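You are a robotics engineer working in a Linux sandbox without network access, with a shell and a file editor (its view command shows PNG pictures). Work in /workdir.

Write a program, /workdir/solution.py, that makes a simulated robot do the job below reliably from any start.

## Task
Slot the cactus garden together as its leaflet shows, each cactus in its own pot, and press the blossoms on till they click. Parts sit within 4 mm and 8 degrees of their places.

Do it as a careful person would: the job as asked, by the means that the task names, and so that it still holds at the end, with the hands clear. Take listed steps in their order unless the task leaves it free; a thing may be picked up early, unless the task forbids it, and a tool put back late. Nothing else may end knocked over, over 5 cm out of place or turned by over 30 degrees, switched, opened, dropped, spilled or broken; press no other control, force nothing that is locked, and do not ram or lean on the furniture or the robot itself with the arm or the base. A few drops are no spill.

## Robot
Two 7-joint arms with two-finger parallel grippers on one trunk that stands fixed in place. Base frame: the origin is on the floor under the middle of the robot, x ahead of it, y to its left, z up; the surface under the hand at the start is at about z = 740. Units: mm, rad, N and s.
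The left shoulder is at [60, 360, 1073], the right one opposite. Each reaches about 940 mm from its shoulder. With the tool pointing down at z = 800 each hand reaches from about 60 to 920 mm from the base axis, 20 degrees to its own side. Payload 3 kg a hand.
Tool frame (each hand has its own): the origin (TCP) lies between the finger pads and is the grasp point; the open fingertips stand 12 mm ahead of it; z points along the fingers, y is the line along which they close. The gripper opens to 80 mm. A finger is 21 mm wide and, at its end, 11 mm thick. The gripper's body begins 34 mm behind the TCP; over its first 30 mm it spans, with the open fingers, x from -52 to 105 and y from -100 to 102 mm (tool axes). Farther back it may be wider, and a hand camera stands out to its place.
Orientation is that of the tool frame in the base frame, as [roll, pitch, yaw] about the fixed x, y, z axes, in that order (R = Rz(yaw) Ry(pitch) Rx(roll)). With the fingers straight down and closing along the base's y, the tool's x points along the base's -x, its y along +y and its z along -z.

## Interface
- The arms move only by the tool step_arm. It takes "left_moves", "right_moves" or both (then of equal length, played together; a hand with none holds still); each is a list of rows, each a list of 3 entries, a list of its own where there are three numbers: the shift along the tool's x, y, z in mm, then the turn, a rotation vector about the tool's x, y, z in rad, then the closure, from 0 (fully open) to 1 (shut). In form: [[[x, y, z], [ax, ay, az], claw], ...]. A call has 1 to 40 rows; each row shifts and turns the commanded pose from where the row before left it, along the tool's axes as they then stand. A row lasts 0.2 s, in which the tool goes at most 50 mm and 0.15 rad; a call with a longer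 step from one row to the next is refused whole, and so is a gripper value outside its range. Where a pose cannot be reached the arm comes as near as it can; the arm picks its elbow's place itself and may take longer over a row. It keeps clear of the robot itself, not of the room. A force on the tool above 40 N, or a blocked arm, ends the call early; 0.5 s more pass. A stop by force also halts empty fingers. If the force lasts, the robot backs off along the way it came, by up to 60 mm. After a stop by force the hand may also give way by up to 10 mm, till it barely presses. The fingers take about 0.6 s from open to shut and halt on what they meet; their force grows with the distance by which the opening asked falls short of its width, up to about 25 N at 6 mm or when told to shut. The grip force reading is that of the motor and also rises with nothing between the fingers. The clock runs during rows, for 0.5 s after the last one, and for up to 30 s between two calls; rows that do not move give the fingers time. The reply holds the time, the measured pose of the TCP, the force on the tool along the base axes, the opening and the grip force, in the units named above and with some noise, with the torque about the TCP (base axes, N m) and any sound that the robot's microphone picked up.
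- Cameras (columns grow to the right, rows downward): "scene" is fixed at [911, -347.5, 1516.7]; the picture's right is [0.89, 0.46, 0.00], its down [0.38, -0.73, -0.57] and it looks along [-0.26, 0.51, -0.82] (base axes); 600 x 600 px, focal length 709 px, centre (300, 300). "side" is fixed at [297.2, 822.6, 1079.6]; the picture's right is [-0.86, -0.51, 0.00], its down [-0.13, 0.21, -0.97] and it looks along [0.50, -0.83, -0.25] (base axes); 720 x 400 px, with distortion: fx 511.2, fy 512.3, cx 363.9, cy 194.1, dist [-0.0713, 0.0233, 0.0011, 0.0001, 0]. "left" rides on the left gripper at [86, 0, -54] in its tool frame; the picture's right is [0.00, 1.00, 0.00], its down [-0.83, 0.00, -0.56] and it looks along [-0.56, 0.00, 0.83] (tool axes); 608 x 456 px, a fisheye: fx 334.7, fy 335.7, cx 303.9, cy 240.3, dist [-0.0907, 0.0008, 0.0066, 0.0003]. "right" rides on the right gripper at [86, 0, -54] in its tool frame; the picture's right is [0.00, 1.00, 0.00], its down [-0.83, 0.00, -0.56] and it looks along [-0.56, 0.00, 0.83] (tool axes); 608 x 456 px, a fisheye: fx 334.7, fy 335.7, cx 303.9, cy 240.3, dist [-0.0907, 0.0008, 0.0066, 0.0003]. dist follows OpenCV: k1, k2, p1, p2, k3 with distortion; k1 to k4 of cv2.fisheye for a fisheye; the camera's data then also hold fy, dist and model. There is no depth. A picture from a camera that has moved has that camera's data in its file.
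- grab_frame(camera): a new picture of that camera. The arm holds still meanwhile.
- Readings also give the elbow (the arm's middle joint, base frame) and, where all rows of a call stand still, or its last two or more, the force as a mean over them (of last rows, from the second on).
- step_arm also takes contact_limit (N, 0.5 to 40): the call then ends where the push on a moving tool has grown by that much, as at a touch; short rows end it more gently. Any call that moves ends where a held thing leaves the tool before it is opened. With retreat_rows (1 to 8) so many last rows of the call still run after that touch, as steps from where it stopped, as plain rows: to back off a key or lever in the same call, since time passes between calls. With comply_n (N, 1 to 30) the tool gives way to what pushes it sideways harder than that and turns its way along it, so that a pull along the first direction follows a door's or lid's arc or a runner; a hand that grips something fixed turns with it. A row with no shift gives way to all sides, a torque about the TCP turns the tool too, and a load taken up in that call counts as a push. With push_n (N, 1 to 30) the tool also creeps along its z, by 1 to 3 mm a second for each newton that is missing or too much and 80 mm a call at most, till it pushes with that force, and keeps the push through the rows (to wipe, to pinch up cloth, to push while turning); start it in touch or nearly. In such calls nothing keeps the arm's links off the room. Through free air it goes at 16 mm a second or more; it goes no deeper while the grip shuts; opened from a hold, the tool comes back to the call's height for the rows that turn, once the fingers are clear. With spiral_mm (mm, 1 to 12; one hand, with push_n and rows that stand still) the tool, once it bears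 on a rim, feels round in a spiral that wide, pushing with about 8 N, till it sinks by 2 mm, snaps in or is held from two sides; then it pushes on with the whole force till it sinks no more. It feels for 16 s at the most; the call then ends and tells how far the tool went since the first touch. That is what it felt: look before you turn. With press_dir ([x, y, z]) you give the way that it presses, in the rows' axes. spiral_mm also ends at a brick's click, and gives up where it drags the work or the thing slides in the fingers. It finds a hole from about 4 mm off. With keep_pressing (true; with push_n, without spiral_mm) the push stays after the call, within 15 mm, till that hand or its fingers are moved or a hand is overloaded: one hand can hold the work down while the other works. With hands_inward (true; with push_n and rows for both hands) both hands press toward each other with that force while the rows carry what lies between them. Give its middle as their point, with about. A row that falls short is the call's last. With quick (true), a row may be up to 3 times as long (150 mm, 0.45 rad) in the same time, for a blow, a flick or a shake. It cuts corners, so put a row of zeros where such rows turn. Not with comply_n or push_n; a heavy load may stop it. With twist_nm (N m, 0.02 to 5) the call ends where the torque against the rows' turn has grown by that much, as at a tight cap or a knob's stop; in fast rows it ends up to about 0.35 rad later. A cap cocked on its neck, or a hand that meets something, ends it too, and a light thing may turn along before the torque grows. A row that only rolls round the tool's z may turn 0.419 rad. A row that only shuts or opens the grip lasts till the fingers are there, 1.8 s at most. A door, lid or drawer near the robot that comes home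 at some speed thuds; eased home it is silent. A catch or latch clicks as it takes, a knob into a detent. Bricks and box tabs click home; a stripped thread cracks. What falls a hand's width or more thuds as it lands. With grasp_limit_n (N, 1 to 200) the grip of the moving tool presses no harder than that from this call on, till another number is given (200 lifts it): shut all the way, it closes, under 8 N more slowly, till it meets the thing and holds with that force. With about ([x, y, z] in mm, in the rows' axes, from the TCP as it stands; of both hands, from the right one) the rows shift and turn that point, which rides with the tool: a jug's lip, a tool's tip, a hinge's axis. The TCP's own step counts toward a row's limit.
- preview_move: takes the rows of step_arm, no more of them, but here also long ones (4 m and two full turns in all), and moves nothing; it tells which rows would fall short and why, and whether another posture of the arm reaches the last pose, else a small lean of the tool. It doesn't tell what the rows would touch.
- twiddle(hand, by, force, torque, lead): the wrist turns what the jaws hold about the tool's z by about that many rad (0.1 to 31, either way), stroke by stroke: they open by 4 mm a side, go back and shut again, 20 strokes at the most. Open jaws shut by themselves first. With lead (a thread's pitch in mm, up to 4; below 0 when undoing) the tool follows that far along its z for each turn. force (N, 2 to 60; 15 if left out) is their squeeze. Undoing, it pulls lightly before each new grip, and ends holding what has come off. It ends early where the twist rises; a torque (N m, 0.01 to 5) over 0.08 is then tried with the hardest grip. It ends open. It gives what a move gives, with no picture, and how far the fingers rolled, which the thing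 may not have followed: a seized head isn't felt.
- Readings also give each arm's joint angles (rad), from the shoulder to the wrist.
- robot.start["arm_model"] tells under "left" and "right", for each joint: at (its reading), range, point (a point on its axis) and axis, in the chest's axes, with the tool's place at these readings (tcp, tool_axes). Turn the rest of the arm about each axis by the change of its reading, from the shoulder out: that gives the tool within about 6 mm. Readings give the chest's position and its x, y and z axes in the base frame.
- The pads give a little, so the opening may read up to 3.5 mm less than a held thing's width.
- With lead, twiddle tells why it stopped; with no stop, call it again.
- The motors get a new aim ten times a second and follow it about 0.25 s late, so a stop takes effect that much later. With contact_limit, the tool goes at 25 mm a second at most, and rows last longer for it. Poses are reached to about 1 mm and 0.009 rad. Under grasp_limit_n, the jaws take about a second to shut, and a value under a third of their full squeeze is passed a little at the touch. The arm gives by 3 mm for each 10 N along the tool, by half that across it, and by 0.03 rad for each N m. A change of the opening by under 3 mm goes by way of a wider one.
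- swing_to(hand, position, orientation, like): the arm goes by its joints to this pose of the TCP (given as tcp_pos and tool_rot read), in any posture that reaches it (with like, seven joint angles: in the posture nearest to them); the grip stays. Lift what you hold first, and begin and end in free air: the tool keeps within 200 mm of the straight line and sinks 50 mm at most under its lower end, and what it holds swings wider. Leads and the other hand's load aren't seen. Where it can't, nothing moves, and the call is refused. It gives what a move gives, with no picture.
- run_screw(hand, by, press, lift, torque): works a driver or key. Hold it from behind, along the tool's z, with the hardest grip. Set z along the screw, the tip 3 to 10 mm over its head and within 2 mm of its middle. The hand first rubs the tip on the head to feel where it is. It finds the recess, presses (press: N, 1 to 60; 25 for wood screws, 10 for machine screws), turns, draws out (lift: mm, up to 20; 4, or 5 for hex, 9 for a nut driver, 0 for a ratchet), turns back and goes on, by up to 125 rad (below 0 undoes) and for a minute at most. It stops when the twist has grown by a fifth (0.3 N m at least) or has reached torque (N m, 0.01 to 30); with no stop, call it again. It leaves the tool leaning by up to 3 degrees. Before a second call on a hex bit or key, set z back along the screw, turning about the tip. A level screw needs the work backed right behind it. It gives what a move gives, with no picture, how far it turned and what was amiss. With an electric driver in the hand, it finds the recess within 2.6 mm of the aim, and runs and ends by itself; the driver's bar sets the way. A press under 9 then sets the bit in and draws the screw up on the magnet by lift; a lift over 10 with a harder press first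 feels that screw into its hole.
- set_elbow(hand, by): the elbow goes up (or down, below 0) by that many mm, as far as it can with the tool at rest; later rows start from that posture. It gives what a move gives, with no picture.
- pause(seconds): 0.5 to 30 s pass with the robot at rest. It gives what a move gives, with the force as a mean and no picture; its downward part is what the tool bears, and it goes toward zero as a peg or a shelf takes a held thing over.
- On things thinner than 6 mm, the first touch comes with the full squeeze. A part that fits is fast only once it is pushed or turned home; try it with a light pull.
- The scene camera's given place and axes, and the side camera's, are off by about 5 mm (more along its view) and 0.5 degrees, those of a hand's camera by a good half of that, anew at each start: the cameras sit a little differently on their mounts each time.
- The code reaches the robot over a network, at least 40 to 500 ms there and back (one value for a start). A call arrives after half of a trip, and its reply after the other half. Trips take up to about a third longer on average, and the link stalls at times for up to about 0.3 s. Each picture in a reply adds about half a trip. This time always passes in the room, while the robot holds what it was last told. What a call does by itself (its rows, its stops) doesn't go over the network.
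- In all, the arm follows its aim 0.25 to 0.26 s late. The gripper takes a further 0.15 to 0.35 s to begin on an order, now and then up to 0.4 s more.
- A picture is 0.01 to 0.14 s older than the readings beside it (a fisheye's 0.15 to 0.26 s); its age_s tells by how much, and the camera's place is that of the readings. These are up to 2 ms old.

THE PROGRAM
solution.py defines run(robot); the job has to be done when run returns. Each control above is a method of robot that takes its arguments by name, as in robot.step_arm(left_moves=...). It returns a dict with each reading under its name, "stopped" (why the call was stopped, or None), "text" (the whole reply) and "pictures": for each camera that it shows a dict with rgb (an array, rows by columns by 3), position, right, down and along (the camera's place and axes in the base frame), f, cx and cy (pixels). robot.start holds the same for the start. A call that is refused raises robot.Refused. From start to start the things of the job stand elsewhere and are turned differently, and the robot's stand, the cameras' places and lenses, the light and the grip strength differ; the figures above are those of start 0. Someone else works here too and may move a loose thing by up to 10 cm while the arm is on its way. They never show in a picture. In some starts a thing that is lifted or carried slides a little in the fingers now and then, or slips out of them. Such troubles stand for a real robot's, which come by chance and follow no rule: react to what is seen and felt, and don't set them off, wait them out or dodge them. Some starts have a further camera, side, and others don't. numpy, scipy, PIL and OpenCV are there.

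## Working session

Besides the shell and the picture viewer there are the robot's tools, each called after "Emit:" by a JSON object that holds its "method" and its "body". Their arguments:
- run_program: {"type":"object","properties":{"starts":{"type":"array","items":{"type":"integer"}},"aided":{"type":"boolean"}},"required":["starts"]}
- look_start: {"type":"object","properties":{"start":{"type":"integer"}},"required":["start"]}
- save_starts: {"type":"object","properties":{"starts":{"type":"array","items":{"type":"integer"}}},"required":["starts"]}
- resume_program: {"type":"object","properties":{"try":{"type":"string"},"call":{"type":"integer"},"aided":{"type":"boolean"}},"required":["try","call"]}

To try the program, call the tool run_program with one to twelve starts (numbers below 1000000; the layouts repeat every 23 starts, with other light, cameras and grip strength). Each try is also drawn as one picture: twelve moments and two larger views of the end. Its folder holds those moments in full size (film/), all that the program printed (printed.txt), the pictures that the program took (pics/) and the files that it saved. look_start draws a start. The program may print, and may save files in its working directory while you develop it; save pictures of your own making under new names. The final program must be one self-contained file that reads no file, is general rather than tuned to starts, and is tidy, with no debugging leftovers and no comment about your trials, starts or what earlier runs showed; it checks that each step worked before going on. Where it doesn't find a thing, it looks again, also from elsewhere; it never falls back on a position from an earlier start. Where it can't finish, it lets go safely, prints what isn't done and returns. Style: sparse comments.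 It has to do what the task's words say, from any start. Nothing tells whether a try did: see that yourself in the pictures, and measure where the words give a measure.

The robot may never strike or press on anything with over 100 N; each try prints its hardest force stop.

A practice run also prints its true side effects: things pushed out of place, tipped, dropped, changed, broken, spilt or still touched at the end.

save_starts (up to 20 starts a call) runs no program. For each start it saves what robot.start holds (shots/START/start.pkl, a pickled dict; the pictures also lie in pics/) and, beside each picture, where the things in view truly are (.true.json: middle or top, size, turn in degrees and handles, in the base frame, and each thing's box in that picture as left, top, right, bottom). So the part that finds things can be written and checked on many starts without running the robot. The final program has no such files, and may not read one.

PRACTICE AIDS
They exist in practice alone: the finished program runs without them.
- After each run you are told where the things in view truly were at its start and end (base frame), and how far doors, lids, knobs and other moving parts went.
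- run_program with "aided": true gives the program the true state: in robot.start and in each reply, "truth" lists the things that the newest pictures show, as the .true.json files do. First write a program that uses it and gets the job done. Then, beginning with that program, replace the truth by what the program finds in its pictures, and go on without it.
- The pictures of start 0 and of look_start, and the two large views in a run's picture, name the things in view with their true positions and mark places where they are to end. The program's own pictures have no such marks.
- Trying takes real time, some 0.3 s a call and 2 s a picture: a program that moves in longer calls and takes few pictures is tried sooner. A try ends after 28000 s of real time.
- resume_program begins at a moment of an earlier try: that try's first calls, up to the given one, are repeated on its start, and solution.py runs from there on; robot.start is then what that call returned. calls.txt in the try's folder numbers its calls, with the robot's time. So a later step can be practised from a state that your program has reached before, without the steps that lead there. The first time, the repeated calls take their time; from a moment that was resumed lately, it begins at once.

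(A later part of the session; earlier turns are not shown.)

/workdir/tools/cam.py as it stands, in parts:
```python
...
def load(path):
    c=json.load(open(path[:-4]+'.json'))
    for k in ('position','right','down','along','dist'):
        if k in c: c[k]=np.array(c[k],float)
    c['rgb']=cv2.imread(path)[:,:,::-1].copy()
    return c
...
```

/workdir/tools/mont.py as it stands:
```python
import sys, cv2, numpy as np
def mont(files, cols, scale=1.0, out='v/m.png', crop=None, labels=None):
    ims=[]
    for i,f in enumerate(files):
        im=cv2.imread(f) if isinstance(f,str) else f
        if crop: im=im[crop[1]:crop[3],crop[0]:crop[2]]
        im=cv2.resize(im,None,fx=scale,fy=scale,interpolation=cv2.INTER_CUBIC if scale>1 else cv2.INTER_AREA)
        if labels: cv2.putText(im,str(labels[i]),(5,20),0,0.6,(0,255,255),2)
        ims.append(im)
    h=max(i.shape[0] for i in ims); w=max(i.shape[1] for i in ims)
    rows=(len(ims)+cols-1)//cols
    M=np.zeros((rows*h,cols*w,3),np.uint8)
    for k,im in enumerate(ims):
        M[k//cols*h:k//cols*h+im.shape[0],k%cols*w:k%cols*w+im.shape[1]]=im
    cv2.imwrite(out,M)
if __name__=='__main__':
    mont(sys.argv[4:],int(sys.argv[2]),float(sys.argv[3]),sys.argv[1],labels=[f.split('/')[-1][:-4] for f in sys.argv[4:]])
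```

```bash
cd /workdir; python3 -c "
import json
d=json.load(open('shots/0/pics/000_scene.true.json'))
print(json.dumps(d)[:5000])
"; cat shots/0/pics/000_left.json
```

```text
{"time_s": 0.0, "things": [{"name": "garden base", "centre": [705.0, 135.0, 748.0], "size": [270.0, 110.0, 16.0], "yaw": -90.0, "tilt": 0, "foot_top_z": [740.0, 756.0], "box": [235, 225, 404, 416]}, {"name": "picket fence", "centre": [616.0, 134.0, 780.0], "size": [246.0, 5.0, 68.0], "yaw": -90.0, "tilt": 0, "foot_top_z": [746.0, 814.0], "box": [209, 197, 308, 355]}, {"name": "yellow sign", "centre": [590.0, 358.0, 768.0], "size": [66.0, 5.0, 31.0], "yaw": -80.0, "tilt": 0, "foot_top_z": [752.0, 783.0], "box": [313, 143, 329, 182]}, {"name": "blue pot", "centre": [807.0, 73.0, 756.0], "size": [53.0, 45.0, 32.0], "yaw": -85.0, "tilt": 0, "foot_top_z": [740.0, 772.0], "box": [353, 348, 403, 406]}, {"name": "broad round cactus half", "centre": [638.0, 367.0, 789.0], "size": [70.0, 5.0, 90.0], "yaw": -80.0, "tilt": 0, "foot_top_z": [744.0, 834.0], "box": [347, 131, 363, 185]}, {"name": "pegged round cactus half", "centre": [730.0, -37.0, 793.0], "size": [62.0, 5.0, 98.0], "yaw": 2.0, "tilt": 0, "foot_top_z": [744.0, 842.0], "box": [252, 389, 304, 431]}, {"name": "orange pot", "centre": [804.0, 232.0, 756.0], "size": [53.0, 45.0, 32.0], "yaw": -100.0, "tilt": 0, "foot_top_z": [740.0, 772.0], "box": [400, 256, 451, 309]}, {"name": "broad tall cactus half", "centre": [766.0, 389.0, 801.0], "size": [75.0, 5.0, 115.0], "yaw": -80.0, "tilt": 0, "foot_top_z": [744.0, 859.0], "box": [436, 139, 456, 205]}, {"name": "pegged tall cactus half", "centre": [733.0, -118.0, 806.0], "size": [67.0, 5.0, 124.0], "yaw": 2.0, "tilt": 3, "foot_top_z": [744.0, 868.0], "box": [211, 439, 273, 495]}, {"name": "cream pot", "centre":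 [843.0, -128.0, 756.0], "size": [53.0, 45.0, 32.0], "yaw": 11.0, "tilt": 0, "foot_top_z": [740.0, 772.0], "box": [301, 509, 362, 570]}, {"name": "broad paddle cactus half", "centre": [702.0, 378.0, 793.0], "size": [76.0, 5.0, 98.0], "yaw": -80.0, "tilt": 0, "foot_top_z": [744.0, 842.0], "box": [392, 127, 410, 195]}, {"name": "pegged paddle cactus half", "centre": [732.0, -79.0, 796.0], "size": [72.0, 5.0, 104.0], "yaw": 2.0, "tilt": 0, "foot_top_z": [744.0, 848.0], "box": [229, 418, 291, 462]}, {"name": "pink blossom", "centre": [655.0, -41.0, 769.0], "size": [25.0, 25.0, 14.0], "yaw": 2.0, "tilt": 0, "foot_top_z": [762.0, 776.0], "box": [208, 385, 231, 407]}, {"name": "pink blossom", "centre": [658.0, -121.0, 769.0], "size": [25.0, 25.0, 14.0], "yaw": 2.0, "tilt": 0, "foot_top_z": [762.0, 776.0], "box": [173, 443, 197, 466]}, {"name": "pink blossom", "centre": [620.0, -83.0, 769.0], "size": [25.0, 25.0, 14.0], "yaw": 2.0, "tilt": 0, "foot_top_z": [762.0, 776.0], "box": [163, 401, 186, 423]}, {"name": "fence block", "centre": [616.0, 134.0, 748.0], "size": [230.0, 36.0, 16.0], "yaw": -90.0, "tilt": 0, "foot_top_z": [740.0, 756.0], "box": [206, 227, 315, 362]}]}
{"position": [423.3, 222.1, 1081.6], "right": [0.0002, 1.0, -0.0002], "down": [0.8252, -0.0001, 0.5649], "along": [0.5649, -0.0003, -0.8252], "f": 334.7, "cx": 303.9, "cy": 240.3, "fy": 335.7, "dist": [-0.0907, 0.0008, 0.0066, 0.0003], "model": "fisheye", "age_s": 0.185}
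```

View /workdir/start0/pics/000_scene.png

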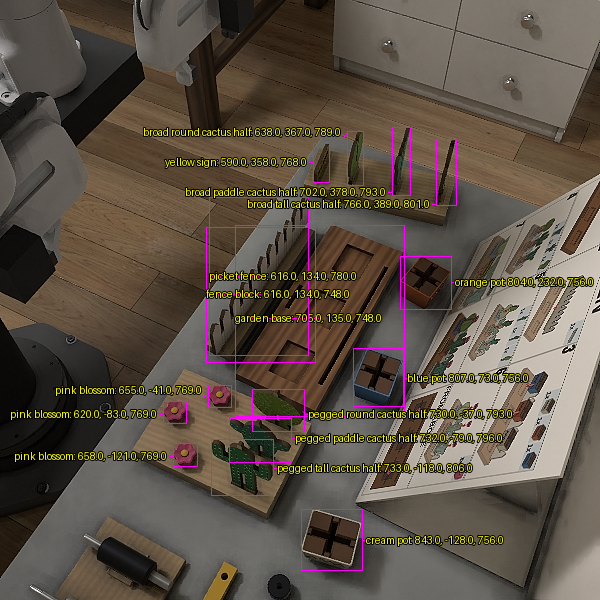

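```bash
cd /workdir; ls v | head -100; ls runs/003_start0/pics runs/006_start0/pics runs/007_start0/pics runs/008_start0/pics runs/005_start0/pics | grep png | tr '\n' ' '; python3 tools/mont.py v/a.png 2 1 shots/0/pics/000_left.png shots/0/pics/000_right.png shots/10/pics/000_left.png shots/10/pics/000_right.png
```

```text
a.png
b.png
000_left.png 000_right.png 000_scene.png 000_side.png 003_left.png 006_left.png 008_left.png 010_left.png 012_left.png 015_left.png 017_left.png 019_left.png 000_left.png 000_right.png 000_scene.png 000_side.png 002_left.png 004_left.png 007_left.png 009_left.png 011_left.png 013_left.png 016_left.png 018_left.png 020_left.png 022_left.png 025_left.png 027_left.png 029_left.png 031_left.png 034_left.png 036_left.png 038_left.png 040_left.png 043_left.png 045_left.png 047_left.png 049_left.png 052_left.png 054_left.png 056_left.png 058_left.png 061_left.png 063_left.png 065_left.png 067_left.png 070_left.png 072_left.png 074_left.png 076_left.png 079_left.png 081_left.png 083_left.png 085_left.png 088_left.png 090_left.png 092_left.png 100_right.png 102_right.png 106_right.png 108_right.png 111_right.png 112_left.png 000_left.png 000_right.png 000_scene.png 000_side.png 004_left.png 007_left.png 009_left.png 011_left.png 013_left.png 015_left.png 021_right.png 027_left.png 031_left.png 036_right.png 050_left.png 053_left.png 058_right.png 071_left.png 075_left.png 080_right.png 093_left.png 097_left.png 102_right.png 115_left.png 118_left.png 123_right.png 000_left.png 000_right.png 000_scene.png 000_side.png 004_left.png 012_right.png 021_left.png 035_right.png 043_left.png 058_right.png 066_left.png 081_right.png 083_right.png 085_right.png 089_right.png 095_left.png 099_left.png 103_left.png 105_left.png 117_right.png 119_right.png 123_right.png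 129_left.png 131_left.png 133_left.png 000_left.png 000_right.png 000_scene.png 000_side.png 004_left.png 020_left.png 042_left.png 064_left.png 086_left.png 090_left.png 094_left.png 096_left.png 098_left.png 119_left.png 121_left.png 124_left.png 126_left.png 
```

View /workdir/v/a.png

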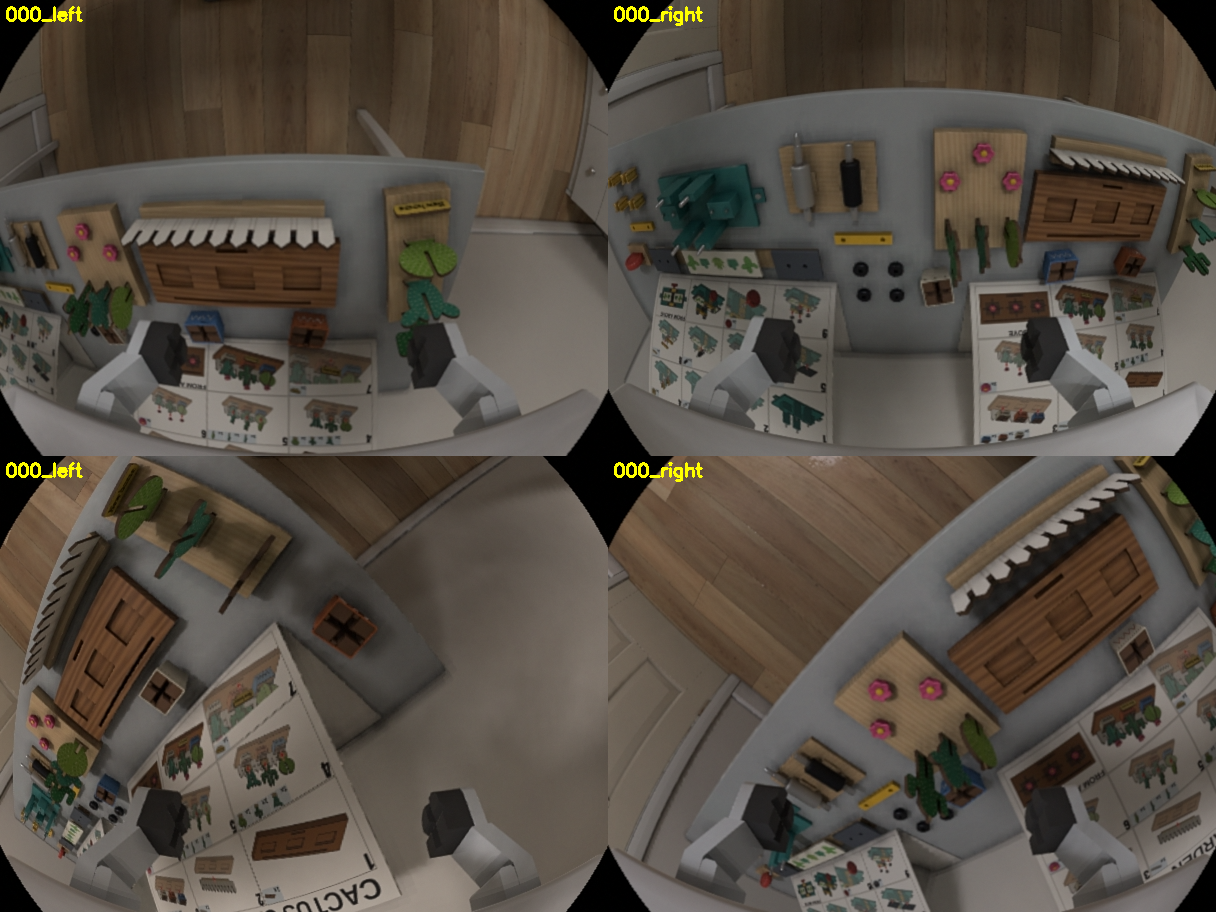

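```bash
cd /workdir; python3 tools/mont.py v/a.png 2 1 runs/006_start0/pics/036_right.png runs/006_start0/pics/123_right.png runs/008_start0/pics/020_left.png runs/006_start0/pics/009_left.png; python3 tools/mont.py v/b.png 2 1 runs/003_start0/pics/003_left.png runs/003_start0/pics/008_left.png runs/007_start0/pics/085_right.png runs/007_start0/pics/119_right.png
```

```text
(no output)
```

View /workdir/v/a.png

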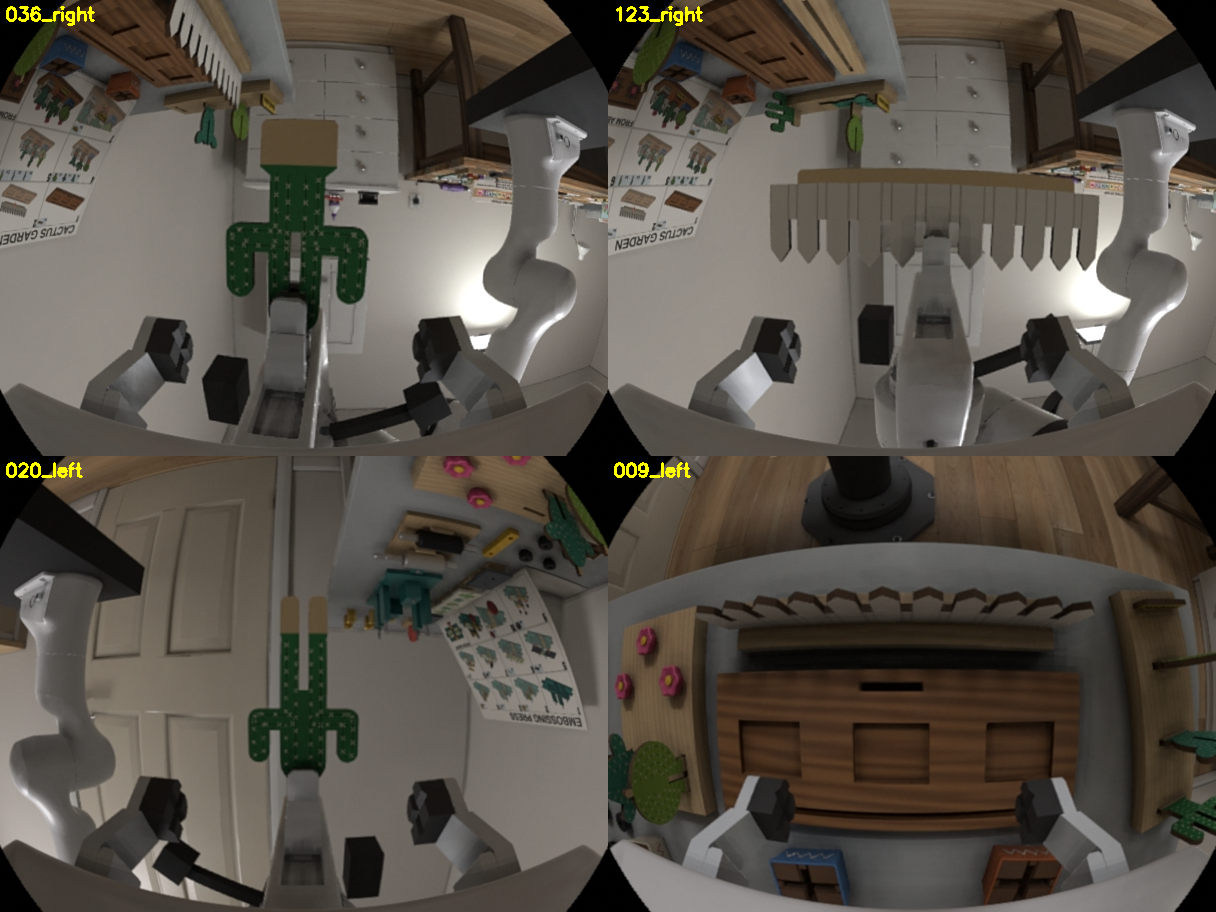

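View /workdir/v/b.png

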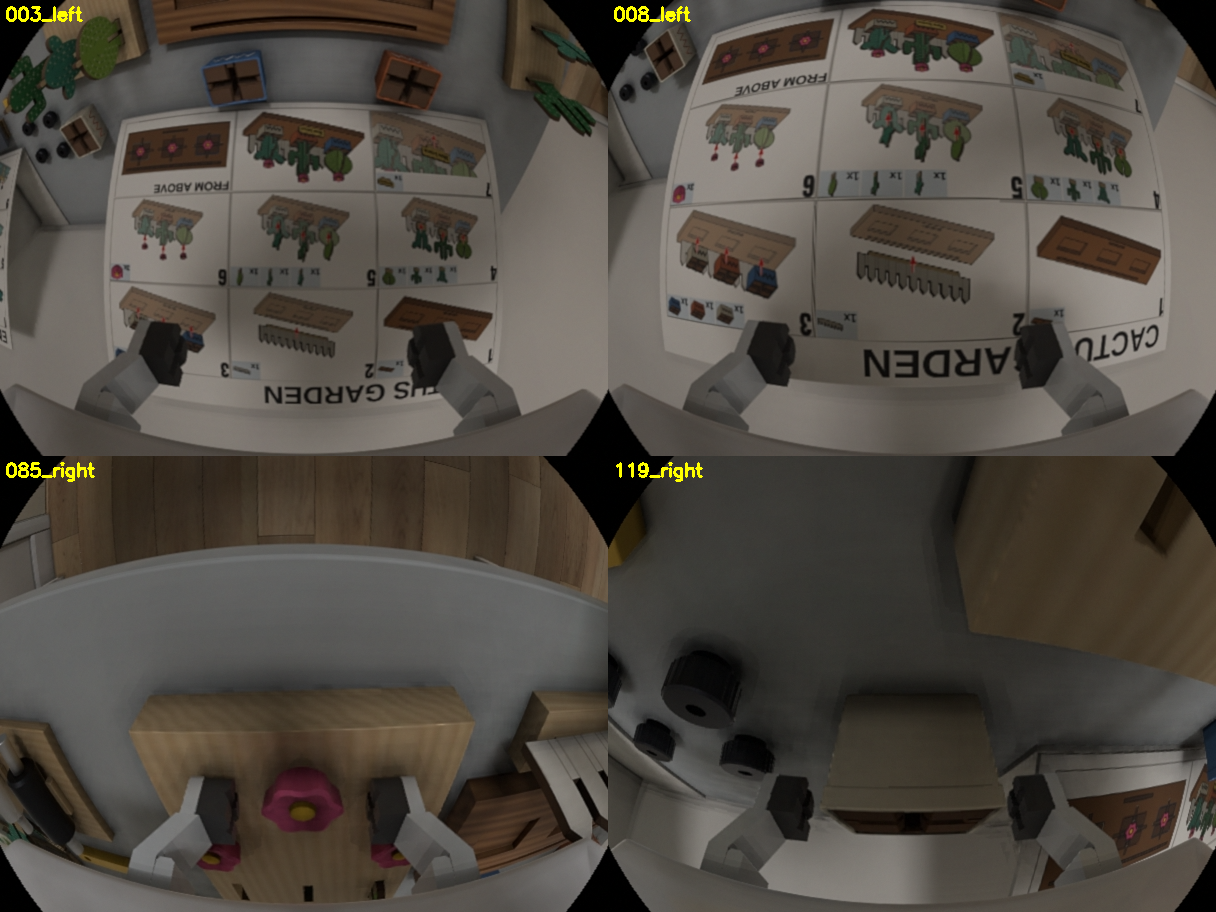

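```bash
mkdir -p /workdir/src && cd /workdir && cat > src/a_math.py <<'EOF'
"""Assembles the cactus garden: one hand carries each part, the other hand's camera watches."""
import itertools

import cv2
import numpy as np
from scipy.spatial.transform import Rotation

# ---------------------------------------------------------------- poses (4 x 4, mm)


def shift(x=0.0, y=0.0, z=0.0):
    T = np.eye(4)
    T[:3, 3] = x, y, z
    return T


def twist(d):
    T = shift(*d[:3])
    T[:3, :3] = Rotation.from_rotvec(d[3:]).as_matrix()
    return T


def turn(axis, degrees):
    return twist(np.radians(degrees) * np.eye(6)[3 + "xyz".index(axis)])


def inv(T):
    U = np.eye(4)
    U[:3, :3] = T[:3, :3].T
    U[:3, 3] = -T[:3, 3] @ T[:3, :3]
    return U


def between(A, B):
    """Shift and rotation vector that lead from A to B, in A's axes."""
    D = inv(A) @ B
    return np.r_[D[:3, 3], Rotation.from_matrix(D[:3, :3]).as_rotvec()]


def gap(A, B):
    d = between(A, B)
    return np.linalg.norm(d[:3]), np.degrees(np.linalg.norm(d[3:]))


def act(T, points):
    return points @ T[:3, :3].T + T[:3, 3]


def unit(v):
    return v / (np.linalg.norm(v, axis=-1, keepdims=True) + 1e-12)


def heading(T):
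    return np.degrees(np.arctan2(T[1, 0] - T[0, 1], T[0, 0] + T[1, 1]))


def lattice(*axes):
    return np.array(list(itertools.product(*axes)), float)


def spaced(a, b, step):
    return np.linspace(a, b, int(np.ceil(abs(b - a) / step)) + 1)


EOF
cat > /tmp/trace.py <<'EOF'
import sys; sys.path.insert(0,'/workdir/tools')
from cam import *
from mont import mont
for f in ['runs/006_start0/pics/036_right.png','runs/006_start0/pics/058_right.png','runs/006_start0/pics/080_right.png','runs/006_start0/pics/102_right.png','runs/006_start0/pics/123_right.png','runs/008_start0/pics/020_left.png','runs/008_start0/pics/042_left.png','runs/008_start0/pics/064_left.png']:
    c=load(f); print(f,c['position'],c['along'],c['right'])
EOF
python3 /tmp/trace.py; ls exp; cat exp/e2.py | head -60; cat exp/e3.py | head -60
```

```text
runs/006_start0/pics/036_right.png [ 499.7 -176.9  939.6] [0.0425 0.9937 0.1032] [-0.9983  0.0466 -0.0366]
runs/006_start0/pics/058_right.png [ 503.2 -188.4  939.8] [0.0595 0.9918 0.1138] [-0.9977  0.0628 -0.0252]
runs/006_start0/pics/080_right.png [ 504.1 -189.7  938.8] [0.0579 0.9914 0.1175] [-0.998   0.0602 -0.0166]
runs/006_start0/pics/102_right.png [ 504.  -189.9  934. ] [0.0609 0.9904 0.1235] [-0.9979  0.0627 -0.011 ]
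runs/006_start0/pics/123_right.png [ 504.2 -191.9  936.4] [0.0619 0.991  0.1189] [-0.9979  0.0638 -0.0119]
runs/008_start0/pics/020_left.png [499.8  87.8 949.3] [-3.8e-03 -1.0e+00 -7.0e-04] [ 1.     -0.0038 -0.0027]
runs/008_start0/pics/042_left.png [500.   87.7 949.2] [-3.7e-03 -1.0e+00 -7.0e-04] [ 1.     -0.0037 -0.0027]
runs/008_start0/pics/064_left.png [499.7  87.7 949.4] [-4.2e-03 -1.0e+00 -7.0e-04] [ 1.     -0.0042 -0.0027]
e1.py
e2.py
e3.py
lib0.py
def run(robot):
    L, R = Arm(robot,'left'), Arm(robot,'right')
    T={}
    for t in robot.start['truth']: T.setdefault(t['name'],[]).append(t)
    C=lambda n,i=0: np.array(T[n][i]['centre'])
    # top views with the camera looking straight down
    Rd=Ry(34.4)@D
    R.go([520,-330,1060],D)
    L.go([640,135,980],Rd)
    for c in ([705,135,930],[705,135,880],[705,223,860],[705,47,860],[807,73,870],[804,232,870]):
        L.go(np.array(c)-Rd@np.array([86,0,-54])+[0,0,0],Rd,hold=2); L.pic()
    L.go([640,135,980],D)
    # showing camera: right hand looks along +y
    Rr = Rx(56)@Rz(90)@D
    R.go([520,-260,1040], Rz(90)@D)
    R.cam_at([500,-150,950], Rr)
    for n,top in (('broad tall cactus half',859),('broad paddle cactus half',842),('broad round cactus half',834),('yellow sign',783),('picket fence',814)):
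        c=C(n); yaw=T[n][0]['yaw']
        G=Rz(yaw)@D
        L.go([c[0],c[1],980],G); L.grip(24)
        g=np.array([c[0],c[1],top-12])
        L.go(g+[0,0,40]); L.go(g,step=15,contact_limit=8); L.pic(); L.grip(0); L.rel([0,0,40],step=10); L.pic(); L.go([c[0],c[1],1000])
        h=(T[n][0]['size'][2])
        y=-20 if n!='picket fence' else 30
        L.go([500,y,1010],D)
        L.go([500,y,950+h/2-12],D,hold=2); R.pic()
        L.go([500,y,1010],D)
        L.go([c[0],c[1],1000],G); L.go(g+[0,0,25]); L.go(g,step=4,contact_limit=5); L.grip(24); L.go([c[0],c[1],980])
def run(robot):
    L, R = Arm(robot,'left'), Arm(robot,'right')
    T={}
    for t in robot.start['truth']: T.setdefault(t['name'],[]).append(t)
    C=lambda n,i=0: np.array(T[n][i]['centre'])
    Rl=Rx(-55.6)@Rz(-90)@D
    L.go([480,260,1030],Rz(-90)@D)
    L.cam_at([500,90,950],Rl)
    def show(h, yaws=(0,)):
        R.go([500,-260,1020],D); R.go([500,-260,950+h],D); R.go([500,-110,950+h],D,hold=2); L.pic()
        for y in yaws[1:]:
            R.go([500,-130,950+h],Rz(y)@D,hold=2); L.pic()
        R.go([500,-260,950+h],D); R.go([500,-260,1020],D)
    R.go([577,-260,1020],D)
    for n,top in (('pegged tall cactus half',868),('pegged paddle cactus half',848),('pegged round cactus half',842)):
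        c=C(n); yaw=T[n][0]['yaw']; G=Rz(yaw)@D
        R.go([c[0],-200,960],G); R.go([c[0],c[1],930],G); R.grip(20)
        g=np.array([c[0],c[1],top-8])
        R.go(g+[0,0,30]); R.go(g,step=15,contact_limit=8); R.grip(0); R.rel([0,0,40],step=10); R.go([c[0],-200,1000])
        show(T[n][0]['size'][2]/2-8)
        if 'round' not in n:
            R.go([700,-300,900],G); R.go([700,-300+(0 if 'tall' in n else -40),880],G); R.grip(20);R.go([700,-300,980],G)
        else:
            R.go([700,-300,900],G); R.go([640,-300,880],G); R.grip(20);R.go([700,-300,980],G)
    c=min((C('pink blossom',i) for i in range(3)),key=lambda c:c[0])
    R.go([c[0],c[1],900],D); R.grip(45); R.go([c[0]+70,c[1]-50,830]); R.go([c[0],c[1],830]); R.go([c[0],c[1],776],contact_limit=8); R.grip(0); R.rel([0,0,30],step=8)
    R.go([c[0],-200,900]); R.go([500,-260,1020],D)
    R.go([500,-260,935],D); R.go([500,-100,935],D,hold=2); L.pic()
    R.go([500,-130,935],Rz(90)@D,hold=2); R.go([500,-50,935],hold=2);L.pic(); R.go([500,-120,935])
    R.go([500,-100,945],Rx(70)@Rz(90)@D,hold=2); L.pic(); R.go([500,-30,940],hold=2);L.pic(); R.go([500,-10,935],hold=2);L.pic(); R.go([500,-100,945])
    R.go([500,-260,1020],Rz(90)@D); R.go([c[0],-200,900],D); R.go([c[0],-200,800]); R.grip(45); R.go([c[0],-200,900])
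    c=C('cream pot'); G=Rz(11-90)@D; G=Rz(11)@Ry(-25)@D
    R.go([c[0]-60,c[1]-20,900],G); R.grip(70); R.go([c[0],c[1],830]); R.go([c[0],c[1],770],contact_limit=8); R.grip(0); R.rel([0,0,30],step=8)
    R.go([700,-260,950]); R.go([500,-260,1020],Ry(-25)@D);R.go([500,-260,965]); R.go([500,-110,965],hold=2); L.pic()
    R.go([500,-130,965],Rz(90)@Ry(-25)@D,hold=2); L.pic()
    R.go([500,-70,965],hold=2); L.pic(); R.go([500,-130,965],Rx(25)@Rz(90)@Ry(-25)@D,hold=2); L.pic()
```

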